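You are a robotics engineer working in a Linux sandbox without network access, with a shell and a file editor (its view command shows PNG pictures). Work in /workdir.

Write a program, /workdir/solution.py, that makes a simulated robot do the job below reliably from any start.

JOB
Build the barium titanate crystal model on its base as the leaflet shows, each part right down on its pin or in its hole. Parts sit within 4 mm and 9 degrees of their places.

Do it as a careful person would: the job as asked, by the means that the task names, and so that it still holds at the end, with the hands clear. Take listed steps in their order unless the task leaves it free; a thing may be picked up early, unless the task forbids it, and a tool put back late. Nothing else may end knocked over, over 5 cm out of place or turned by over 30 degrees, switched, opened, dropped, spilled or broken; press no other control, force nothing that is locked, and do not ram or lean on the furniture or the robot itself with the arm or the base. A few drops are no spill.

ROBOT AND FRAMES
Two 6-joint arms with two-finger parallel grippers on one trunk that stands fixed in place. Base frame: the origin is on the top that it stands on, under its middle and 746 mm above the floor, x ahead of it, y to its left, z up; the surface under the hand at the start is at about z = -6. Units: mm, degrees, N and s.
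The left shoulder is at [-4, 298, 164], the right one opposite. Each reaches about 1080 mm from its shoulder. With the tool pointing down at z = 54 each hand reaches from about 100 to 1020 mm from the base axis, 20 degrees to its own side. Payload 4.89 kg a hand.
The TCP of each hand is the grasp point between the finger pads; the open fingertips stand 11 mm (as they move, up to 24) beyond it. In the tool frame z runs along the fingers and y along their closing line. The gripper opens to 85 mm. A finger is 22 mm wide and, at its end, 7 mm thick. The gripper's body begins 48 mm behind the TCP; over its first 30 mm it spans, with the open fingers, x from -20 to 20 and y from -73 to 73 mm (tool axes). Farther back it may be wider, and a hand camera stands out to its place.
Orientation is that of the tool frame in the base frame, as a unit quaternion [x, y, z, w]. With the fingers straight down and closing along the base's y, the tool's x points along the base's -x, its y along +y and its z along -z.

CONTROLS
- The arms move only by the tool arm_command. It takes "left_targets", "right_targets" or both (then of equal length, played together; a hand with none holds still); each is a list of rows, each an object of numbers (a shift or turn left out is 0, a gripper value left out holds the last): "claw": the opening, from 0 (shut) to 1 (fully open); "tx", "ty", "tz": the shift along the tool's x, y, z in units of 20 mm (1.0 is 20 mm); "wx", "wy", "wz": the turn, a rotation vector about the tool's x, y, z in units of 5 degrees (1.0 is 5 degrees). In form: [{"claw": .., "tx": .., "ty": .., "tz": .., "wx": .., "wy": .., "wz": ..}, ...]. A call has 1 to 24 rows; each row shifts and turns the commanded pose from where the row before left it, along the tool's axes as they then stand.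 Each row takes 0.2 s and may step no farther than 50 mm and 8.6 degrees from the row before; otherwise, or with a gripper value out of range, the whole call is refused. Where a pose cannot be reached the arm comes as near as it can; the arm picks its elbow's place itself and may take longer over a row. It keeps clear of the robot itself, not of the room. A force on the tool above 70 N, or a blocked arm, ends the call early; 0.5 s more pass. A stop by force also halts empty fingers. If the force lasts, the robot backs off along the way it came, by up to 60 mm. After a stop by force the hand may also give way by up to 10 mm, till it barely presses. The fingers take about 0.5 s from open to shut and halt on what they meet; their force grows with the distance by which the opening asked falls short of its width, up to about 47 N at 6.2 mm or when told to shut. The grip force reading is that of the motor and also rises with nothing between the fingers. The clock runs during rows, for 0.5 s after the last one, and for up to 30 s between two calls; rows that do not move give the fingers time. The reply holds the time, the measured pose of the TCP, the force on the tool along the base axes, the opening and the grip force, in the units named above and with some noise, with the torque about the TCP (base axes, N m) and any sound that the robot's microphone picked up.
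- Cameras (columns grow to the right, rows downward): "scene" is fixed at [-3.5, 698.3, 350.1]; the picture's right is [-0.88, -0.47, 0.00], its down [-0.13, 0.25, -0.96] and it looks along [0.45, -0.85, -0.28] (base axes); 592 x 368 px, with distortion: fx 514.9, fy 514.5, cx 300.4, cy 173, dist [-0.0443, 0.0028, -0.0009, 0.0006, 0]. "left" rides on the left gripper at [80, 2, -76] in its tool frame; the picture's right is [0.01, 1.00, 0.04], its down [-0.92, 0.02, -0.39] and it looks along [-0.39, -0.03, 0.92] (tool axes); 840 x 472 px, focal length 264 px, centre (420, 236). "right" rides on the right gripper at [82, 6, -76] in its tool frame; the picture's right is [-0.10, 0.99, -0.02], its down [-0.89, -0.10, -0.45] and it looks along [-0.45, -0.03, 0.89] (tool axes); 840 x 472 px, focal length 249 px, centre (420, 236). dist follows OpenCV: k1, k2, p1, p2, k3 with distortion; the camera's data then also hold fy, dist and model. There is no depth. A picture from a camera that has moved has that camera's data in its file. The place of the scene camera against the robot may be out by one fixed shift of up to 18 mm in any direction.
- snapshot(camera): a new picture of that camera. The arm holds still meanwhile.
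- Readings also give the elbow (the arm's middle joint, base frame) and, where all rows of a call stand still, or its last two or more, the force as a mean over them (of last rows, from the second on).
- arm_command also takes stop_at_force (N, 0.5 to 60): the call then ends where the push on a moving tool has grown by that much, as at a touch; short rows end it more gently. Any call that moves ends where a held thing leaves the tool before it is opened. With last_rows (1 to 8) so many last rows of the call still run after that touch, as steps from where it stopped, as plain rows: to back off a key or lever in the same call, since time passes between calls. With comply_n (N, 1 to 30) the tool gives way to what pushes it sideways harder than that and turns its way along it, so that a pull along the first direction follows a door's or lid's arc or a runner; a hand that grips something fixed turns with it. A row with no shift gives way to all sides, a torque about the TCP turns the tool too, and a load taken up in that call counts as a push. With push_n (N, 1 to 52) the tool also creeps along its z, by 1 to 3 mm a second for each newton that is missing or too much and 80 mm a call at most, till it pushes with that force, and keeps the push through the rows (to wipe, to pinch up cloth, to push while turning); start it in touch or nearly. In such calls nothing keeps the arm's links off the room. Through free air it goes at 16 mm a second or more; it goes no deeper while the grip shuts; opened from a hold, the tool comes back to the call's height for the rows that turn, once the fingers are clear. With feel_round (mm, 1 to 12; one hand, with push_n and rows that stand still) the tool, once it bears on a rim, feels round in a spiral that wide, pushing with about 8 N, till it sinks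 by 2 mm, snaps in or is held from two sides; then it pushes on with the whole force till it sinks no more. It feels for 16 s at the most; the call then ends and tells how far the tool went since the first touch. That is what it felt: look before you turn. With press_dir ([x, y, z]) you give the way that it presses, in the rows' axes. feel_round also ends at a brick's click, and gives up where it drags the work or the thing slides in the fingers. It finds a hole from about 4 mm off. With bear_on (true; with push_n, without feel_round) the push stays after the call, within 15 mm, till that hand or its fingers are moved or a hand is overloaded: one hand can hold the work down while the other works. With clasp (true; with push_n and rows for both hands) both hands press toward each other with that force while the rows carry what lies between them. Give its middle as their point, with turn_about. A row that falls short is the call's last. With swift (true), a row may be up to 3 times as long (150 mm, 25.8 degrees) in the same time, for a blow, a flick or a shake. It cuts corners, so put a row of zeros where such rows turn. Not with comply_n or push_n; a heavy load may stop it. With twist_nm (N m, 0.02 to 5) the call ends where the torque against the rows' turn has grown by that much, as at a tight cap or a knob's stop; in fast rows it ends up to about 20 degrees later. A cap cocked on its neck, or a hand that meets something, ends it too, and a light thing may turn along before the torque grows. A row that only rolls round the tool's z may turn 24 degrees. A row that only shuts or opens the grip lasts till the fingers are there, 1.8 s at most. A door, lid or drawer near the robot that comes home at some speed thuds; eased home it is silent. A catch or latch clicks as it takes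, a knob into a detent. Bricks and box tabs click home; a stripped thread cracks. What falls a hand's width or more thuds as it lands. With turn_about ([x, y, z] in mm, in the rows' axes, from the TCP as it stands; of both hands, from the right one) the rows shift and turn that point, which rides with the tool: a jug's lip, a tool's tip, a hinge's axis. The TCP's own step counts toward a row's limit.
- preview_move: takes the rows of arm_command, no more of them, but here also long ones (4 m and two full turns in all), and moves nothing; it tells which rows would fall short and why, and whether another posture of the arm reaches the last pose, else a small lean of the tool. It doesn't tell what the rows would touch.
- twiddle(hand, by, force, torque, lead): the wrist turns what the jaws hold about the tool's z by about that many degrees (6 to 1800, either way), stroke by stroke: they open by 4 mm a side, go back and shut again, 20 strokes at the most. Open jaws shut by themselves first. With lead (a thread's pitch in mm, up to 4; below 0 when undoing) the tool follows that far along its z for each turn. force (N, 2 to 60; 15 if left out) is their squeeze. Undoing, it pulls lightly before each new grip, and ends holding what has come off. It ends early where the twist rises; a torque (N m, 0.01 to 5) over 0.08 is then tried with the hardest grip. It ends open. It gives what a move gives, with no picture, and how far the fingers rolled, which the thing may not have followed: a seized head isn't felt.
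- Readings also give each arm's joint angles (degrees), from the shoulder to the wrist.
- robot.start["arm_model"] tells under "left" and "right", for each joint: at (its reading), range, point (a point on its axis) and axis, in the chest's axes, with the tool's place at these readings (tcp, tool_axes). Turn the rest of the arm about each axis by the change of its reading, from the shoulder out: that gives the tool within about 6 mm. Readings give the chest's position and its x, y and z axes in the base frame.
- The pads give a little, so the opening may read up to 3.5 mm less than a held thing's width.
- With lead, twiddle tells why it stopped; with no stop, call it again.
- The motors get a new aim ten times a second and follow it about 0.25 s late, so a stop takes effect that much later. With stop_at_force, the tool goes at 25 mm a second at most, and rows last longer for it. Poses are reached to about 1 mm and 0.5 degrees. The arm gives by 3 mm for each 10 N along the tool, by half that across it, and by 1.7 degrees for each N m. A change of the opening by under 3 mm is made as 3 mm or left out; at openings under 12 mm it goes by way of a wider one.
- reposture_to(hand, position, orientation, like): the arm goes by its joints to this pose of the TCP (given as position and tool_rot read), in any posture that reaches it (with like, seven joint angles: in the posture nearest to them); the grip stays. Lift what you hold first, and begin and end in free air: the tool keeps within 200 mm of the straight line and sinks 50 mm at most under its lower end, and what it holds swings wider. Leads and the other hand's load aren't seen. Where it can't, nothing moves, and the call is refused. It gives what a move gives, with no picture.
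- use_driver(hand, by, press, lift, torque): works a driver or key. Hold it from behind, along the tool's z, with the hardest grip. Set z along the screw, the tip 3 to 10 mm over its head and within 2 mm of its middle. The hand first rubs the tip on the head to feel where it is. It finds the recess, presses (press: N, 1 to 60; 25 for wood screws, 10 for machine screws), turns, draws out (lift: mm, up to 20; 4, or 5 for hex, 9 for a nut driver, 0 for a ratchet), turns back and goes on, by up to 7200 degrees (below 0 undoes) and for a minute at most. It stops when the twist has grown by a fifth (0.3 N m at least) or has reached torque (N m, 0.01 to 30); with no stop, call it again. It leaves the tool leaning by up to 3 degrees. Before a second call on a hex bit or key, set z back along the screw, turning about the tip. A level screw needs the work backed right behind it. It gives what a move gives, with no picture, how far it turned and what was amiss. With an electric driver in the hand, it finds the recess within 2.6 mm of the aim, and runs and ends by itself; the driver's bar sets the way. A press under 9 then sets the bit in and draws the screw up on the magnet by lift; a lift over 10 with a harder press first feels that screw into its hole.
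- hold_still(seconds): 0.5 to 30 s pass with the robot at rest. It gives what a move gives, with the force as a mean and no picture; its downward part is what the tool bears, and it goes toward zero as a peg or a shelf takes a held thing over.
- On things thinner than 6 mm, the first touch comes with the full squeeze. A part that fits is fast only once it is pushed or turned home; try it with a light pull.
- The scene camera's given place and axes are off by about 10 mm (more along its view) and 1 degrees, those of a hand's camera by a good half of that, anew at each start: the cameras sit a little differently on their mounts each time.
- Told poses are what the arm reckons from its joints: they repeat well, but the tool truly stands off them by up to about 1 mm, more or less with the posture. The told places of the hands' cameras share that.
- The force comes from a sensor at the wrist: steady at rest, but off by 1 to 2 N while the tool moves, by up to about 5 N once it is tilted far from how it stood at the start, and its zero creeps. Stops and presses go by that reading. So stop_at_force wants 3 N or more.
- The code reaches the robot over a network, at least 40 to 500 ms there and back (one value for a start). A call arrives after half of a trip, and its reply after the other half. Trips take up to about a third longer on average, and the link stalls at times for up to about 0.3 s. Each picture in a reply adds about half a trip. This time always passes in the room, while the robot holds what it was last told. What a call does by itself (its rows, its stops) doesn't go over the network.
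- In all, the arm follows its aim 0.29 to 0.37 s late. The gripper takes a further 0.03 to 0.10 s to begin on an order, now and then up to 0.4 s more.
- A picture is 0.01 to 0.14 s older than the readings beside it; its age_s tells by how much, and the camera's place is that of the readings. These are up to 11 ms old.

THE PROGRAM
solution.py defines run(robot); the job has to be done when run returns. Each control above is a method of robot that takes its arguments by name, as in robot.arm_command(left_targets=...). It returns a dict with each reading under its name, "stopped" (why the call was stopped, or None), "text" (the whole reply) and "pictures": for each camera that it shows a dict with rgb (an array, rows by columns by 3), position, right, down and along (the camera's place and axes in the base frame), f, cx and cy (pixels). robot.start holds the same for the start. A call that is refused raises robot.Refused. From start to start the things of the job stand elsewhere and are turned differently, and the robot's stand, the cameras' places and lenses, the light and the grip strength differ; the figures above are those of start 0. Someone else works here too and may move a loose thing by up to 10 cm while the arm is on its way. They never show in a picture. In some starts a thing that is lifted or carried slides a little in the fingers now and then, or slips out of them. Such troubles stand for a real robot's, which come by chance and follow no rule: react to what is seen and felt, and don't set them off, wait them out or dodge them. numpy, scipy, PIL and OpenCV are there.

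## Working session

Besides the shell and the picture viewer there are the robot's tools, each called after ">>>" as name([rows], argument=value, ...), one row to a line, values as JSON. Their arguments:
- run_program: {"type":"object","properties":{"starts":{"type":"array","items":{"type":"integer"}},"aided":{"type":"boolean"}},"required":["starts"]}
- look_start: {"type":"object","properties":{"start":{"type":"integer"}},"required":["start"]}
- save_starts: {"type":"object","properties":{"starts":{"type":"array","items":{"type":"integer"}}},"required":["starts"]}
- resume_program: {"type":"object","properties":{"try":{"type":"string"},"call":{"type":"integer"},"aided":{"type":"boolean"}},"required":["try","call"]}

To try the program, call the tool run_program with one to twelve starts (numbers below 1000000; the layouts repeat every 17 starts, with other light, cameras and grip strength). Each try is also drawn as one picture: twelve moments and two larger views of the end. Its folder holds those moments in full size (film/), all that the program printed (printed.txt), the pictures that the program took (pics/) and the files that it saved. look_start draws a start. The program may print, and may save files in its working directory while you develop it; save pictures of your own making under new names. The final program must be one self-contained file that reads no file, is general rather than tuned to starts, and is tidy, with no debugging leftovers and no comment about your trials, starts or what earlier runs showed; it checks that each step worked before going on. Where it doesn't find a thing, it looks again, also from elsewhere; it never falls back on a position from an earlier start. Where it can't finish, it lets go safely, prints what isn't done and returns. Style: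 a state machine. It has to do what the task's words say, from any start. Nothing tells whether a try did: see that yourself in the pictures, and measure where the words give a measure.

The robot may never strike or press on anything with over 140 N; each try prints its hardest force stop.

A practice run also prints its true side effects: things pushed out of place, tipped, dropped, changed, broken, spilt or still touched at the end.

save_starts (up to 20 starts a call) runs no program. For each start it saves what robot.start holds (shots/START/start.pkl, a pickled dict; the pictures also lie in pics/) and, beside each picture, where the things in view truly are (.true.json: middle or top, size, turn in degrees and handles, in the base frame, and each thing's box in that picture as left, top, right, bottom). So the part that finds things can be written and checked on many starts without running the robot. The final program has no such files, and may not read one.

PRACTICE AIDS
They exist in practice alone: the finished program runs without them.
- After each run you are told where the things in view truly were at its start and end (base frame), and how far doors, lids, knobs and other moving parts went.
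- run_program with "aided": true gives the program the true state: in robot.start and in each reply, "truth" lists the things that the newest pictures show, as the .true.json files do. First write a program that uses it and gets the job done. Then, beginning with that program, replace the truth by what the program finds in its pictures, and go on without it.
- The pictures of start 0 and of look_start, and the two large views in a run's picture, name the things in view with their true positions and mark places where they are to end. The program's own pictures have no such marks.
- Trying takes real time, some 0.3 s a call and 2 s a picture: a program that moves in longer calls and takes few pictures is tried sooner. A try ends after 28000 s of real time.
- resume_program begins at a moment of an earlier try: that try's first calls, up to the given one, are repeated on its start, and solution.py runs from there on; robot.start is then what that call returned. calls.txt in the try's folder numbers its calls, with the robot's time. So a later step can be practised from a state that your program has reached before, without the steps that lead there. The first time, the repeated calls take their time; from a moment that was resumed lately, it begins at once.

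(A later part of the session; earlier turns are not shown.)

```bash
cd /workdir; wc -l dev/src/*; ls tmp | head -80
```

```text
   100 dev/src/10_geom.py
   142 dev/src/20_view.py
   309 dev/src/30_solids.py
    97 dev/src/35_gripper.py
   158 dev/src/40_fit.py
   344 dev/src/50_find.py
   166 dev/src/60_arm.py
   301 dev/src/70_rig.py
   132 dev/src/80_grasp.py
   370 dev/src/90_job.py
  2119 total
a.png
b.png
b11.pkl
c.png
cal0.pkl
cal6.pkl
dbg.pkl
e1.py
e10.py
e11.py
e12.py
e13.py
e14.py
e15.py
e16.py
e17.py
e18.py
e19.py
e2.py
e20.py
e21.py
e22.py
e3.py
e4.py
e5.py
e6.py
e7.py
e8.py
e9.py
f1.txt
f2.txt
fake.log
fake0.txt
fake1.txt
fake10.txt
fake11.txt
fake12.txt
fake13.txt
fake14.txt
fake15.txt
fake16.txt
fake2.txt
fake3.txt
fake4.txt
fake5.txt
fake6.txt
fake8.txt
fake9.txt
frame151.pkl
h_probe.py
h_short.py
h_side.py
h_slip.py
o1.txt
o2.txt
ov0.png
ov12.png
ov15.png
ov3.png
ov6.png
ov9.png
parts9.pkl
sc.png
scene0.pkl
scene1.pkl
scene10.pkl
scene11.pkl
scene12.pkl
scene13.pkl
scene14.pkl
scene15.pkl
scene16.pkl
scene2.pkl
scene3.pkl
scene4.pkl
scene5.pkl
scene6.pkl
scene7.pkl
scene8.pkl
scene9.pkl
```

```bash
cd /workdir; cat dev/src/50_find.py
```

```text
# ---------------------------------------------------------------- finding loose parts

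COLOUR_LEVELS = {greenness: (0.26, 0.19), redness: (0.45, 0.35), blueness: (0.2, 0.12)}


def patch_depths(view, shade, level):
    """For each pixel, how deep it lies in a patch of a colour; highlights and bores are filled in."""
    other = cv2.GaussianBlur(shade(view.rgb), (0, 0), 1.0) < level
    _, labels, stats, _ = cv2.connectedComponentsWithStats(other.astype(np.uint8), connectivity=4)
    patches = ~other | (stats[labels, cv2.CC_STAT_AREA] < 250)
    depths = cv2.distanceTransform(np.pad(patches, 1).astype(np.uint8), cv2.DIST_L2, 0)[1:-1, 1:-1]
    return cv2.GaussianBlur(depths, (0, 0), 1.0)


def ball_guesses(views, shade, radius, heights):
    """Places where patches of a colour in several views agree with a ball's size, the best first."""
    guesses = []
    for level in COLOUR_LEVELS[shade]:
        depths = [patch_depths(view, shade, level) for view in views]
        for view, own in zip(views, depths):
            for row, column in summits(own, 9, 3.5)[:60]:
                ray = np.r_[[column, row] - view.middle, view.focal] @ view.axes
                places = view.eye + ray * ((heights - view.eye[2]) / min(ray[2], -1))[:, None]
                total, count = 0.0, 0
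                for other, depth in zip(views, depths):
                    pixels = other.project(places)
                    size = other.sample(pixels, depth) * ((places - other.eye) @ other.axes[2]) / other.focal
                    seen = other.inside(pixels, 8)
                    total, count = total + seen * np.maximum(1 - abs(size / radius - 0.95), 0), count + seen
                scores = total / np.maximum(count, 2)
                guesses.append((scores.max(), places[scores.argmax()]))
    return [place for score, place in sorted(guesses, key=lambda guess: -guess[0]) if score > 0.45]


def coloured(ball, views, solids):
    """The share of a ball's visible face that shows its colour, and in how many views it can be seen."""
    centre, radius, shade = ball.level(ball.kind.ball[0]), ball.kind.ball[1] * ball.scale, ball.kind.shade
    shares = []
    for view in views:
        toward = unit(view.eye - centre)
        face = circle(centre + 0.72 * radius * toward, toward, 0.72 * radius, 16).points
        seen = view.sees(face, solids)
        if seen.sum() > 7:
            shares.append(np.mean(shade(view.colours(face[seen])) > COLOUR_LEVELS[shade][1]))
    return np.mean(shares or [0]), len(shares)


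def find_balls(views, kind, centre, extent, base, solids):
    """Plain spheres of a kind's size and colour near a centre that are none of the known solids."""
    radius, scale, table = kind.ball[1], base.scale, base.table
    sphere = replace(kind, length=2 * radius, ball=(radius, radius), shafts=(), drilled=False)
    tried = [part.level(part.kind.ball[0]) for part in solids if isinstance(part, Part) and part.kind.ball]
    balls = []
    for guess in ball_guesses(views, kind.shade, radius * scale, table + np.arange(radius - 4, 125, 2.0)):
        fresh = all(norm(guess - place) > 0.5 * radius for place in tried)
        if fresh and abs(guess - centre)[:2].max() < extent and clearance_of(guess, [*solids, *balls]) > 4:
            tried.append(guess)
            found = fit(Part(sphere, guess - UP * radius * scale, np.eye(3), scale), views, [*solids, *balls],
                        [10, 10, 10, 0, 0, 0], reaches=(8, 5, 3, 2))
            share, count = coloured(found.thing, views, [*solids, *balls])
            if found.support > 0.45 and share > 0.55 and count > 1:
                if clearance_of(found.thing.centre, [*solids, *balls]) > 0.6 * radius:
                    balls.append(found.thing)
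    return balls


def clearance_of(point, solids):
    return min([solid.distance(point) for solid in solids], default=np.inf)


def flanks(views, points, axes, radii):
    """From 0 to 1: how well both sides of a round shaft show at points on its axis."""
    total, count = 0.0, 0
    for view in views:
        aside = np.asarray(radii)[..., None] * unit(np.cross(axes, view.eye - points))
        pixels, normals = view.normals(points + aside, axes, aside)
        both = view.edginess(pixels, normals), view.edginess(view.project(points - aside), normals)
        total, count = total + np.minimum(*both).clip(0), count + view.inside(pixels)
    return total / np.maximum(count, 3)


def shaft_scores(kind, views, origins, axes, scale):
    """From 0 to 1: how well a part's shaft and pins show, for many origins and axes at once."""
    heights, radii = np.array([(height, radius) for low, high, radius in kind.shafts
                               for height in np.arange(low + 4, high - 2, 13 if radius > 4 else 4)]).T
    axes = axes[..., None, :]
    return flanks(views, origins[..., None, :] + scale * heights[:, None] * axes, axes, scale * radii).mean(-1)


def with_shaft(ball, kind, views, table, solids):
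    """The part of a kind whose shaft best fits on a ball, and the evidence for it. A ball that is aloft stands."""
    scale, height = ball.scale, kind.ball[0] * ball.scale

    def attempt(axis, doubt):
        part = seek(Part(kind, ball.centre - height * axis, upright(axis), scale), views, solids,
                    [0.5, 0.5, 0.5, doubt, doubt, 0], ball.centre, upright(axis)).thing
        bare = Part(replace(kind, ball=None), part.origin, part.axes, scale)
        _, support, count = fit(bare, views, [ball, *solids], np.zeros(6), reaches=(2,))
        return part, support * min(count / 30, 1)

    steepest = np.degrees(np.arcsin(np.clip((ball.centre[2] - table + 3) / height, 0, 1)))
    standing, support = attempt(UP, 1.0) if steepest == 90 else (None, 0.0)
    axes = np.concatenate([directions(np.arange(0, 360, 2 / max(np.cos(np.radians(rise)), 0.004)), rise)
                           for rise in np.arange(min(steepest, 84), -16, -2.0)])
    scores = shaft_scores(kind, views, ball.centre - height * axes, axes, scale)
    slanting = []
    for _ in range(4):
        axis = axes[scores.argmax()]
        slanting.append(attempt(axis, 2.5))
        scores[axes @ axis > 0.99] = -1
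    best = max(slanting, key=lambda each: each[1])
    return (standing, 0.5 + support) if standing and best[1] < max(support + 0.15, SURE) else best


def with_bore(ball, kind, views, solids):
    """The drilled ball whose bore best fits the dark spots on a ball, and how dark they are, from 0 to 1."""
    radius = kind.ball[1] * ball.scale
    axes = np.concatenate([directions(np.arange(0, 360, 5 / max(np.cos(np.radians(rise)), 0.01)), rise)
                           for rise in np.arange(90, -1, -5.0)])
    total, weight = np.zeros(len(axes)), np.full(len(axes), 0.15)
    for view in views:
        ends = axes * np.sign(axes @ (view.eye - ball.centre))[:, None]
        facing = (ends * unit(view.eye - ball.centre - radius * ends)).sum(1)
        facing = np.maximum(facing - 0.25, 0) * view.sees(ball.centre + radius * ends, solids)
        first, second = across(ends)
        around = np.stack([0.88 * ends + 0.47 * aside for aside in (first, second, -first, -second)])
        outer = np.sort(view.colours(ball.centre + radius * around).max(-1), 0)[1]
        inner = view.colours(ball.centre + 0.86 * radius * ends).max(-1)
        total, weight = total + facing * (1 - inner / (outer + 1)), weight + facing
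    axis = axes[(total / weight).argmax()]
    part = Part(kind, ball.centre - kind.length / 2 * ball.scale * axis, upright(axis), ball.scale)
    return fit(part, views, solids, [1, 1, 1, 5, 5, 5], part.centre, reaches=(3, 2)).thing, (total / weight).max()


def standing_rods(views, ground, scale):
    """Guesses at corner rods that stand on a grid of points, by their grey ends and a shaft that mirrors the tray."""
    scores = 1.0
    for heights, radius, material, apart in (((7, 11, 15), 6, steeliness, 0.35), ((32, 56, 80), 5, woodiness, 0.1),
                                             ((96, 102, 109), 5, steeliness, 0.35)):
        points, total, count = ground[..., None, :] + scale * np.array(heights)[:, None] * UP, 0.0, 0
        for view in views:
            aside = (radius + 3.5) * scale * unit(np.cross(UP, view.eye - points))
            alone = 1 - apart * sum(material(view.colours(points + offset)) for offset in (aside, -aside))
            seen = view.inside(view.project(points))
            total, count = total + (seen * alone * material(view.colours(points))).mean(-1), count + seen.mean(-1)
        scores = scores * total / np.maximum(count, 2)
    for cell in summits(cv2.GaussianBlur(np.cbrt(scores), (0, 0), 0.6), 9, 0.45)[:24]:
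        yield Part(ROD, ground[tuple(cell)], np.eye(3), scale)


def rod_likeness(views, centres, axis, scale):
    """From 0 to 1: how well a shaft with a collar and a pin at both ends shows, for some centres along an axis."""
    def shown(heights, radius):
        return flanks(views, centres[:, None] + scale * heights[:, None] * axis, axis, radius * scale).mean(1)

    def collar(view, middles):
        toward = unit(np.cross(axis, np.cross(view.eye - middles, axis)))
        pixels, normals = view.normals(middles + 6.5 * scale * toward, np.cross(axis, toward), axis)
        return np.max([view.edginess(pixels + step * normals, normals) for step in (-1, 0, 1)], 0).clip(0)

    scores = shown(np.arange(-35, 36, 5), 5) ** 2
    for sign in (1, -1):
        pin = shown(sign * np.arange(43, 55, 2), 2.9) - shown(sign * np.arange(44, 70, 3), 5)
        scores *= pin.clip(0) * np.mean([collar(view, centres + sign * 39.5 * scale * axis) for view in views], 0)
    return scores ** (1 / 6)


def steel_pieces(views, ground, heights, radius, solids):
    """Straight pieces of steel that show at some heights over a grid of points, the clearest first."""
    points = (ground.reshape(-1, 1, 3) + np.array(heights)[:, None] * UP).reshape(-1, 3)
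    points = points[np.mean([steeliness(view.colours(points)) for view in views], 0) > 0.45]
    scores = np.max([flanks(views, points, axis, radius) for axis in directions(np.arange(0, 180, 15), 0)], 0)
    points = points[np.argsort(-scores)[:2000]]
    points = points[np.min([solid.distance(points) for solid in solids], 0) > radius / 2]
    axes = directions(np.arange(0, 180, 3), np.arange(-52, 53, 4))[:, None]
    while len(points):
        line = points[0] + np.arange(-30, 31, 10)[:, None] * axes
        axis = axes[flanks(views, line, axes, radius).mean(1).argmax(), 0]
        piece = Part(replace(ROD, shafts=((-30, 30, radius),)), points[0], upright(axis), 1.0)
        yield fit(piece, views, [], [2, 2, 0, 3, 3, 0], axes=piece.axes, reaches=(3, 2)).thing
        points = points[norm(points - points[0]) > 12]


def fallen_rods(views, ground, scale, solids):
    """Guesses at corner rods that lie or lean over a grid of points."""
    guesses = []
    for piece in islice(steel_pieces(views, ground, (6, 11, 16, 21, 27, 34, 42), 5 * scale, solids), 40):
        centres = piece.at(np.arange(-40, 41)[:, None] * UP)
        scores = rod_likeness(views, centres, piece.axis, scale)
        origin = centres[scores.argmax()] - ROD.length / 2 * scale * piece.axis
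        guesses.append((scores.max(), Part(ROD, origin, piece.axes, scale)))
    note("fallen", *(f"{score:.2f}" for score, _ in sorted(guesses, key=lambda each: -each[0])[:8]))
    yield from (rod for score, rod in sorted(guesses, key=lambda guess: -guess[0]) if score > 0.32)


def fallen_frames(views, ground, scale, solids):
    """Guesses at the frame, lying anyhow over a grid of points: a piece of a bar, and two more that start from it."""
    guesses, slides, rolls = [], np.arange(-110, 110, 1.5), heading(np.arange(0, 360, 1.5))
    for piece in islice(steel_pieces(views, ground, np.arange(2.5, 135, 4), 3 * scale, solids), 40):
        corners, outs = piece.at(scale * slides[:, None] * UP), (rolls @ piece.axes.T)[:, None, None]
        bars = flanks(views, corners[:, None] + scale * np.arange(14, 75, 10)[:, None] * outs, outs, 3 * scale).mean(2)
        apart = int(2 * HALF_CELL / 1.5)
        scores = (bars[:, apart:] + 0.05) * (bars[:, :-apart] + 0.05)
        roll, slide = np.unravel_index(scores.argmax(), scores.shape)
        out = outs[roll, 0, 0]
        normal = np.cross(out, piece.axis) * np.sign(np.cross(out, piece.axis)[2])
        origin = corners[slide] + scale * (HALF_CELL * (out + piece.axis) - FRAME.length / 2 * normal)
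        guesses.append((scores.max(), Frame(origin, np.stack([out, np.cross(normal, out), normal], 1), scale)))
    note("frames", *(f"{score:.2f}" for score, _ in sorted(guesses, key=lambda each: -each[0])[:8]))
    yield from (frame for _, frame in sorted(guesses, key=lambda guess: -guess[0])[:8])


def grounded(rod, scene):
    """A fallen rod, with each collar that is about at the ground put right on it."""
    collars = np.array([rod.level(17), rod.level(96)])
    rests = scene.ground(collars) + 6.5 * rod.scale * UP
    rests = np.where(collars[:, 2:] < rests[:, 2:] + 3, rests, collars)
    return rod.moved(rests[0] - collars[0], swing(rod.axis, rests[1] - rests[0]), collars[0])


def level_frame(views, centre, extent, scale):
    """A guess at the frame, lying about level near a centre."""
    step = 2.0
    cells = flat_grid((76, 76), step / scale)
    steel = Frame(np.zeros(3), np.eye(3), 1.0).distance(np.dstack([cells, np.full(cells.shape[:2], 2.0)])) < 0
    template = cv2.GaussianBlur(steel.astype(np.float32), (0, 0), 0.8)
    template -= cv2.GaussianBlur(template, (0, 0), 3.0)
    _, place, yaw, _ = match_flat(views, centre, extent, step, np.arange(-45, 45, 2.5), whiteness, [template])
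    return Frame(place - UP * FRAME.length * scale, turn(yaw * UP), scale)


def part_of_ball(ball, kinds, views, table, solids):
    """The part of one of some kinds to which a ball belongs, if any."""
    likeliest, least = None, SURE
    for kind in kinds:
        if kind.shade is ball.kind.shade:
            if kind.drilled:
                part, evidence = with_bore(ball, kind, views, solids)
                evidence += 0.5 if kind is GREEN else 0.15
            else:
                part, evidence = with_shaft(ball, kind, views, table, solids)
                evidence += 0.2 if kind is CENTRE else 0.0
            note("evidence", kind.name, ball.centre, evidence)
            if evidence > least:
                likeliest, least = part, evidence
    return likeliest


def refind(part, views, solids):
    """A list of the part as it now lies, which is empty only if the views show that it has left its place."""
    found = seek(part, views, solids, [2, 2, 1, 2, 2, 1], part.centre)
    note("refind", part.kind.name, found.thing.centre - part.centre, found.support, found.count) if found.support < 0.6 else 0
    if found.support < SURE or found.count < 80:
        return [part] if found.support > 0.3 or found.count < 80 else []
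    return [with_bore(found.thing, part.kind, views, solids)[0] if part.kind.drilled else found.thing]


def find_parts(views, centre, extent, scene):
    """The parts near a centre that the scene lacks."""
    scale, table, solids, balls, parts = scene.base.scale, scene.base.table, scene.things(), [], []
    on_tray = np.r_[centre[:2], table + TRAY_HEIGHT * scale]
    for kind in (GREEN, RED, CENTRE):
        if any(kind.shade is other.shade for other in scene.lacking()):
            balls += find_balls(views, kind, on_tray, extent, scene.base, [*solids, *scene.room[1:], *balls])
    for ball in balls:
        others = [other for other in balls if other is not ball]
        parts += filter(None, [part_of_ball(ball, scene.lacking(parts), views, table, [*solids, *others])])
    ticks = np.arange(-extent, extent, 2.0)
    ground = scene.ground(centre + ticks[:, None, None] * heading(0) + ticks[:, None] * heading(90))
    if FRAME in scene.lacking(parts):
        for guess in chain([level_frame(views, on_tray + 17 * scale * UP, extent + 60, scale)],
                           fallen_frames(views, ground[::2, ::2], scale, [*scene.obstacles(), *parts])):
            found = seek(guess, views, [*solids, *parts], [2, 2, 2, 1, 1, 1.5])
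            note("frame", found.thing.origin, found.thing.tilt, found.support, found.count)
            if found.support > SURE and found.count > 300 and clear([found.thing], [scene.base], -8):
                parts.append(found.thing)
                break
    guesses = chain(standing_rods(views, ground, scale), fallen_rods(views, ground, scale, [*scene.obstacles(), *parts]))
    while ROD in scene.lacking(parts) and (guess := next(guesses, None)):
        if clear([guess], [*scene.obstacles(), *parts], -8):
            found = seek(guess, views, [*solids, *parts], [2, 2, 2, 0.8, 0.8, 0], guess.centre, guess.axes)
            if not guess.stands:
                found = seek(grounded(found.thing, scene), views, [*solids, *parts], [2, 2, 0, 0, 0, 1], guess.centre)
            note("rod", found.thing.centre, found.thing.tilt, found.support, found.count) if found.support > 0.35 else 0
            if found.support > SURE and found.count > 120 and clear([found.thing], [*scene.loose, *parts], -5):
                parts.append(found.thing if found.thing.tilt < 90 else found.thing.reversed())
    return parts


# ---------------------------------------------------------------- finding what stands around

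def find_tray(views, centre, extent, scale, solids):
    """The board of a tray near a centre, and how well it matches."""
    step = 4.0
    template = (flat_grid(Tray.HALF + 16, step / scale) < Tray.HALF).all(-1)
    score, place, yaw, _ = match_flat(views, centre, extent, step, np.arange(-90, 90, 3.0), woodiness, [template])
    rough = Tray(place, turn(yaw * UP), scale)
    return fit(rough, views, solids, [10, 10, 0, 0, 0, 3], reaches=(8, 4, 2.5, 2)).thing, score


def furnish(board, views, parts):
    """Which of the two trays a board is and which way round it lies, by where steel holders show on it."""
    def steel(tray):
        rims = np.concatenate([circle(tray.at([x, y, height + 0.3]), UP, 7.0, 8).points
                               for x, y, radius, height in tray.posts if radius > 5])
        shares = np.concatenate([steeliness(view.colours(rims[view.sees(rims, parts)])) for view in views])
        return shares.sum() / (len(shares) + 8)

    return max((kind(board.origin, turn(spin * UP) @ board.axes, board.scale)
                for kind in (BallTray, RodTray) for spin in (0, 180)), key=steel)


def find_room(views, base):
    """Boxes for the table, the leaflet with all that is behind it, and whatever lies beyond the mat's sides."""
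    ground, step = np.r_[base.origin[:2], base.table], 4.0
    room = [Box(ground - 50 * UP, np.eye(3), [2000, 2000, 50])]
    template = np.pad(np.ones((9, 95)), ((8, 0), (5, 5)))
    score, foot, yaw, _ = match_flat(views, ground + 200 * heading(0), (130, 340), step, np.arange(-24, 25, 2.0),
                                     whiteness, [template])
    if score > 0.5:
        lengths = np.arange(-300, 301, 4.0)
        line = foot + 12 * heading(yaw) + lengths[:, None] * heading(yaw + 90)
        paper = np.mean([whiteness(view.colours(line)) for view in views], 0)
        ends = lengths[np.flatnonzero(paper > 0.65 * np.median(paper[abs(lengths) < 150]))[[0, -1]]]
        sheet, half = turn(yaw * UP) @ turn([0, -63, 0]), np.ptp(ends) * np.array([0.37, 0.52, 0.05])
        note("leaflet", score, foot, yaw, ends)
        room.append(Box(foot + sheet @ [half[0], ends.mean(), -half[2]], sheet, half))
        room.append(Box(foot + 390 * heading(yaw), turn(yaw * UP), [200, 2000, 1500]))
    for side, height, view in zip((90, -90), (350, 1500), views):
        ranges, edges = np.arange(400, 800, 2.0), []
        for yaw in np.arange(side - 12, side + 13):
            pixels = view.project(ground + ranges[:, None, None] * heading(yaw)
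                                  + np.arange(-150, 100, 5)[:, None] * heading(yaw - side))
            rgb = view.sample(pixels)
            mat = np.where(view.inside(pixels), (rgb[..., 1] - rgb[..., 0]) / (rgb[..., 1] + 12), 0.1)
            fall = -gaussian_filter1d(mat.clip(0, 0.2).mean(1), 2, order=1)
            edges.append((fall.max(), ranges[fall.argmax()], yaw))
        fall, distance, yaw = max(edges)
        note("wall", fall, distance, yaw)
        if fall > 0.01:
            room.append(Box(ground + (distance + 195) * heading(yaw), turn(yaw * UP), [200, 2000, height]))
    return room
```

```bash
cd /workdir; cat dev/src/90_job.py
```

```text
# ---------------------------------------------------------------- the job

class State(Enum):
    PREPARE = auto()
    SURVEY = auto()
    APPROACH = auto()
    GRASP = auto()
    CARRY = auto()
    ALIGN = auto()
    INSERT = auto()
    RELEASE = auto()
    LAY_DOWN = auto()
    UNDO = auto()
    RECOVER = auto()
    INSPECT = auto()
    FINISH = auto()
    DONE = auto()


class Builder:
    """The state machine. Each state is a method that does its step, checks it and names the next state."""
    PATIENCE, ATTEMPTS = 14, 4
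    TOUCH, PUSH, STANDOFF = 5.0, 9.0, 20.0

    def __init__(self, robot):
        self.robot, self.scene = robot, Scene()
        self.rig = Rig(robot, self.scene)
        self.prepared, self.to_survey = False, []
        self.setbacks = self.attempts = self.inspections = 0
        self.seat = self.hand = self.plan = self.target = None

    def run(self):
        state = State.PREPARE
        while state is not State.DONE:
            note("==", state.name, len(self.scene.placed), checkpoint(self, state))
            try:
                state = getattr(self, state.name.lower())()
            except (Setback, self.robot.Refused, ValueError) as trouble:
                note("!!", trouble, traceback.format_exc() if isinstance(trouble, ValueError) else "")
                print(f"{state.name.lower()}: {trouble}")
                self.setbacks += 1
                state = State.DONE if state is State.FINISH else State.RECOVER
            self.rig.variety = 15.0 * np.clip(self.setbacks - 1, 0, 4)
            if self.setbacks > self.PATIENCE and state is not State.DONE:
                state = State.FINISH

    def prepare(self):
        """Find the base, the trays and the surroundings, and calibrate both cameras on the base."""
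        rig, scene = self.rig, self.scene
        for hand in rig.hands:
            rig.drive(hand, hand.leg(hand.aim, hand.aim.moved((350 - hand.aim.origin[2]) * UP).opened(MAX_WIDTH)))
        ahead, aside = ((340, -40), (420, -20), (340, 60))[self.setbacks % 3]
        for hand in rig.hands:
            post = Gripper([ahead, aside + 240 * hand.sign, 345], tool_axes(0, 8), MAX_WIDTH)
            rig.drive(hand, hand.leg(hand.aim, post))
        overviews = [rig.picture(hand) for hand in rig.hands]
        base, score = find_base(overviews, np.array([ahead, aside, 15.0]), 330, np.arange(0.9, 1.07, 0.04))
        if score < 0.6:
            raise Setback("the base is not to be seen")
        for overview in overviews:
            overview.mount.gains = plate_gains(base, [overview])
            overview.balance()
        for hand, overview in zip(rig.hands, overviews):
            self.lay_out(base, overviews)
            base = self.calibrate(hand, base, overview)
        self.lay_out(base, overviews)
        self.prepared, self.setbacks = True, 0
        self.search()
        return State.SURVEY

    def lay_out(self, base, overviews):
        scene = self.scene
        scene.base, scene.room = base, find_room(overviews, base)
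        beside = base.at(UP * (TRAY_HEIGHT - BASE_HEIGHT))
        scene.trays = [find_tray([view], beside + 290 * heading(side), 310, base.scale, [base])[0]
                       for side, view in zip((90, -90), overviews)]
        note("layout", base.origin, base.scale, [tray.origin for tray in scene.trays])

    def calibrate(self, hand, base, overview):
        views = [overview]
        for yaw, pitch, out in ((-70, -15, 30), (-25, 25, 40), (20, -25, 10), (70, 10, 50),
                                (40, 20, 20), (0, -20, -20), (-45, 0, 0), (0, 10, -10)):
            place = base.origin + out * heading(hand.sign * yaw) + 150 * UP
            pose = Gripper(place, tool_axes(hand.sign * yaw, pitch), MAX_WIDTH)
            if self.rig.roomy(hand, pose) and self.rig.try_move(hand, pose):
                views.append(self.rig.picture(hand))
            if len(views) > 4:
                found = calibrate(calibrate(base, views).thing, views)
                note("calibrated", found.support, found.count, found.thing.origin, found.thing.scale, hand.mount.error)
                if found.support > 0.85 and found.count > 4:
                    hand.mount.gains = plate_gains(found.thing, views)
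                    overview.balance()
                    return found.thing
        raise Setback(f"the {hand.side} camera can't be calibrated")

    def search(self, *places):
        """Plan to survey some places, and then the trays, the base and the mat for as long as a part is missing."""
        scene = self.scene
        mat = [scene.base.origin + [ahead, side * aside, 0]
               for ahead, aside in ((-200, 130), (190, 320), (0, 480)) for side in (1, -1)]
        spots = scene.ground([*places, *(tray.origin for tray in scene.trays), scene.base.origin, *mat])
        self.to_survey = [spot for index, spot in enumerate(spots) if (norm(spots[:index] - spot) > 40).all()]

    def survey(self):
        """Look at a place from all sides, and note the tray and the loose parts there."""
        scene, centre = self.scene, self.to_survey.pop(0)
        views = self.rig.look_around(centre, 30.0 * (self.setbacks % 3))
        if len(views) > 1:
            scene.review(views, centre)
        note(centre, len(views), [(type(t).__name__, round(bearing(t.axes[:, 0]))) for t in scene.trays], "lacking", [k.name for k in scene.lacking()], "tilted", *(f"{p.kind.name} {p.origin} {p.tilt:.1f};" for p in scene.loose if p.tilt > 4))
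        if not scene.lacking():
            self.to_survey = []
        return State.SURVEY if self.to_survey else State.APPROACH

    def can_seat(self, hand, part, pose):
        """Whether a part so gripped can go straight to the next seat. A ball that has rolled is first set upright."""
        return (part.kind is self.seat.kind and (part.stands or not part.kind.drilled) and not self.scene.strays(part)
                and any(seatings(self.rig, hand, part, pose, self.scene.seated(self.seat))))

    def approach(self):
        """Choose a stray part or one for the next seat, go over it and make sure that all is still as it was."""
        rig, scene = self.rig, self.scene
        self.seat = scene.next_seat()
        if self.seat is None:
            return State.INSPECT
        parts = scene.strays() or [part for part in scene.loose if part.kind is self.seat.kind]
        for plan in islice(grasps(rig, parts, self.can_seat), 60):
            hand, part, pose = plan[:3]
            high = max(HOVER, scene.base.table + 175 - pose.origin[2])
            if rig.try_move(hand, pose, above=high):
                break
        else:
            if self.boxed_in():
                return State.UNDO
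            scene.loose = [part for part in scene.loose if part not in parts or part.stands]
            self.search(*(part.centre for part in parts))
            raise Setback(f"no {self.seat.kind.name} is within reach")
        self.hand = hand
        for height in [high, HOVER] if high > HOVER + 30 else [high]:
            if height != high:
                rig.drive(hand, hand.leg(hand.aim, pose.moved(height * UP)))
            view = rig.picture(hand)
            lean = 1.5 if part.stands and part.kind.shafts else 0.3
            found = seek(part, [view], scene.things(part), [2, 2, 0.3, lean, lean, 1], part.centre)
            note("sighted", part.kind.name, found.thing.centre - part.centre, found.support, found.count, tool_yaw(pose.axes), pose.axis, pose.width)
            gone = [part] if found.support < 0.33 else scene.gone(view) if self.setbacks < 2 else []
            if gone:
                if gone[0] is part and self.setbacks:
                    scene.loose.remove(part)
                self.search(gone[0].centre)
                raise Setback(f"a {gone[0].kind.name} is no longer where it was")
            pose = pose.carried(part, found.thing)
            scene.loose[scene.loose.index(part)] = part = found.thing
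        self.plan = plan._replace(part=part, pose=pose)
        return State.GRASP

    def boxed_in(self):
        """Whether it is the model that keeps the hands from a stray part, and no step is being undone yet."""
        scene, bare = self.scene, copy(self.rig)
        bare.scene = copy(scene)
        bare.scene.placed = {}
        return (bool(scene.placed) and not any(scene.sits(part, self.seat) for part in scene.loose)
                and any(grasps(bare, scene.strays(), self.can_seat)))

    def undo(self):
        """Give up the last step, so that its part is taken off the model again."""
        self.scene.unseat(max(self.scene.placed, key=SEATS.index))
        return State.APPROACH

    def grasp(self):
        """Come down round the part, shut the fingers and draw it straight up."""
        hand, part, pose, _, shallow = self.plan
        over, near, low = (pose.moved(height * UP) for height in (hand.aim.origin[2] - pose.origin[2] - 3, 12, -6))
        last = hand.leg(near, low, 1.3) if shallow else hand.leg(near, pose, 4)
        touched = not hand.follow([off_columns(over), *hand.leg(over, near, 20), *last], stop_at_force=self.TOUCH)
        if touched and hand.gripper.origin[2] > pose.origin[2] + 1.5:
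            hand.rise(HOVER)
            self.search(part.centre)
            raise Setback(f"the fingers met something beside the {part.kind.name}")
        if touched:
            hand.rise(1.5 + max(hand.force[2], 0) * GIVE)
        hand.open_to(0)
        hand.take(head_up(part, hand.gripper))
        self.scene.loose.remove(part)
        self.attempts = 0 if self.can_seat(hand, hand.load(), hand.gripper) else self.ATTEMPTS
        self.check_hold()
        hand.go(hand.aim.moved(28 * (part.axis if part.stands and part.kind.shafts else UP)), 12)
        self.check_hold()
        return State.LAY_DOWN if self.attempts else State.CARRY

    def holding(self):
        hand = self.hand
        return bool(hand and hand.hold) and hand.gripper.width > 1.5

    def check_hold(self):
        if not self.holding():
            raise Setback(f"the {self.plan.part.kind.name} is not in the fingers")

    def carry(self):
        """Bring the part over its seat."""
        hand = self.hand
        for pose in seatings(self.rig, hand, hand.load(), hand.gripper, self.scene.seated(self.seat)):
            if self.rig.try_move(hand, pose, above=self.seat.entry + self.STANDOFF):
                self.check_hold()
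                return State.ALIGN
        return State.LAY_DOWN

    def stereo(self, part, elsewhere=False):
        """Views of a part near the model from both hands, made to agree on where the base is."""
        scene = self.scene
        views = [self.rig.watch(self.hand, part, elsewhere), self.rig.picture(self.hand)]
        theirs, own = (fit_base(scene.base, view, [*scene.things(scene.base), part]) for view in views)
        note("base", own.thing.origin - scene.base.origin, own.support, own.count, theirs.thing.origin - scene.base.origin, theirs.support, theirs.count)
        if min(own.support, theirs.support) < 0.55:
            raise Setback("the base can't be made out")
        views[0].offset = own.thing.origin - theirs.thing.origin
        scene.move_base(own.thing)
        return views

    def see_load(self, *guesses):
        """Measure how the part sits in the fingers, in which it may have slid. Gives the views."""
        hand, part, solids = self.hand, self.hand.load(), self.scene.things()
        views, axes, pads = self.stereo(part), hand.gripper.axes, hand.gripper.at(10 * UP)

        def merit(found):
            return found.support * found.count / (found.count + 20)

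        def best_of(starts, doubt):
            return max((seek(start, views, solids, doubt, pads, axes) for start in starts), key=merit)

        if part.kind.drilled:
            guesses += (fit(part, views, solids, [5, 0.5, 5, 0, 0, 0], pads, axes, (14, 7, 3)).thing,)
        found = best_of([part, *guesses], [1.5, 0.5, 1.5, 1, 2, 1])
        if found.support < 0.58 or self.attempts:
            note("poor", found.support)
            views = views[:1] + self.stereo(part, elsewhere=True)
            slid = [part.moved(axes @ [aside, 0, along], turn(angle * axes[:, 1]), pads)
                    for along in range(-42, 19, 12) for aside in (-5, 5)
                    for angle in ((0,) if part.kind.drilled else (0, -15, 15, -32, 32))]
            found = best_of([part, *guesses], [1.5, 0.5, 1.5, 1, 2, 1])
            other = best_of([best_of(slid, [3, 0.7, 5, 2, 7, 2]).thing], [1, 0.5, 1, 1, 1.5, 1])
            found = other if merit(other) > merit(found) + 0.05 else found
        note("load", (found.thing.origin - part.origin) @ hand.gripper.axes, rotvec_of(swing(part.axis, found.thing.axis)) @ hand.gripper.axes, found.support, found.count)
        if found.support < SURE:
            raise Setback(f"the {part.kind.name} can't be made out in the fingers")
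        hand.take(found.thing)
        return views

    def true_seat(self, views):
        """The part as it is to enter its seat, by where the holes or tips that take it really are."""
        scene, goal = self.scene, self.scene.seated(self.seat)
        mouths = goal.feet() + self.seat.entry * goal.scale * UP
        shifts = np.zeros_like(mouths)
        for (index, mouth), bearer in product(enumerate(mouths), scene.placed.values()):
            if norm(bearer.level(bearer.kind.length) - mouth) < 6:
                found = seek(bearer, views, [*scene.things(bearer), self.hand.load()], [0.5, 0.5, 0.5, 1, 1, 0])
                note("bearer", found.thing.level(bearer.kind.length) - mouth, found.thing.tilt, found.support, found.count)
                if found.support > SURE:
                    top = found.thing.centre if bearer.kind.drilled else found.thing.level(bearer.kind.length)
                    shifts[index, :2] = (top - mouth)[:2]
        arms = goal.feet() - goal.origin
        spin = np.degrees(np.cross(arms, shifts).sum(0) / max((arms ** 2).sum(), 1))
        return goal.moved(shifts.mean(0), turn(spin))

    def align(self):
        """Measure part and seat, and work out the pose in which the one sits in the other."""
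        hand = self.hand
        goal = self.true_seat(self.see_load())
        self.target = seating_pose(hand.load(), hand.gripper, goal)
        over = self.target.moved((self.seat.entry + self.STANDOFF) * UP)
        if norm(over.origin - hand.aim.origin) > 8 or hand.load().tilt > 6:
            raise Setback(f"the {goal.kind.name} is not over its seat")
        return State.INSERT

    def lower(self, target, entry):
        """Lower the held part gently until it bears. If it bears too high, feel round for the hole."""
        hand = self.hand
        over, near, under = (target.moved(height * UP) for height in (entry + 12, entry + 3, -3))
        hand.follow([*hand.leg(hand.aim, over, 10), near, *hand.leg(near, under, 2.2)], stop_at_force=self.PUSH)
        note("depth0", hand.gripper.origin - target.origin)
        if entry and 2.5 < hand.gripper.origin[2] - target.origin[2] < entry + 4 and self.holding():
            hand.follow([hand.aim] * 2, push_n=self.PUSH * (1 + self.attempts), feel_round=3,
                        press_dir=(-UP @ hand.aim.axes).tolist())
            hand.track(1.0)
            note("depth", hand.gripper.origin - target.origin)
        self.check_hold()

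    def insert(self):
        """Put the part into its seat, and see that it is right down."""
        self.lower(self.target, self.seat.entry)
        self.see_load(self.scene.seated(self.seat))
        if not self.scene.sits(self.hand.load(), self.seat):
            raise Setback(f"the {self.seat.kind.name} did not go right down")
        return State.RELEASE

    def let_go(self):
        hand = self.hand
        width, hand.hold = max(hand.gripper.width, self.plan.width), None
        hand.open_to(width + LET_GO)
        hand.rise(HOVER, 20)

    def release(self):
        """Let go, draw the hand up and see that the part has stayed."""
        scene, seat = self.scene, self.seat
        scene.placed[seat] = scene.seated(seat)
        self.let_go()
        if not scene.shows(seat, self.stereo(scene.placed[seat])):
            scene.unseat(seat)
            self.search(scene.base.origin)
            raise Setback(f"the {seat.kind.name} is not seen in its seat")
        self.setbacks = 0
        return State.APPROACH

    def lay_down(self):
        """Leave the held part on a tray, upright if that can be done, or else on whatever is under it."""
        hand = self.hand
        for pose, entry in restings(self.rig, hand):
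            if self.rig.try_move(hand, pose, above=entry + self.STANDOFF):
                self.lower(pose, entry)
                break
        else:
            hand.go(hand.aim.moved((self.scene.base.table - hand.aim.origin[2]) * UP), 3, stop_at_force=self.TOUCH)
            self.setbacks += 1
        self.setbacks += not self.scene.strays()
        self.scene.loose.append(hand.load())
        self.search(hand.load().centre)
        self.let_go()
        return State.SURVEY

    def recover(self):
        """Get clear after a setback, and pick the job up again."""
        hand = self.hand
        self.rig.pause()
        if not self.prepared:
            return State.PREPARE
        if self.holding():
            hand.rise(25)
            self.attempts += 1
            return State.CARRY if self.attempts < self.ATTEMPTS else State.LAY_DOWN
        if hand and hand.hold:
            self.search(hand.load().centre)
            hand.hold = None
            hand.rise(HOVER)
        return State.SURVEY if self.to_survey else State.APPROACH

    def inspect(self):
        """Look the finished model over, and go back to any part that is not in its seat."""
        scene = self.scene
        views = self.rig.look_around(scene.base.at(40 * UP))
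        scene.follow_base(views)
        amiss = [seat for seat in SEATS if not scene.shows(seat, views)]
        for seat in amiss:
            scene.unseat(seat)
        self.inspections += 1
        self.search(scene.base.origin)
        return State.SURVEY if amiss and self.inspections < 3 else State.FINISH

    def finish(self):
        """Report, put down what is still held, and draw both hands clear."""
        missing = [seat.kind.name for seat in SEATS if seat not in self.scene.placed]
        print("Not fitted: " + ", ".join(missing) if missing else "The model is built.")
        if self.holding():
            self.lay_down()
        for hand in self.rig.hands:
            self.rig.withdraw(hand)
        return State.DONE


def run(robot):
    Builder(robot).run()
```

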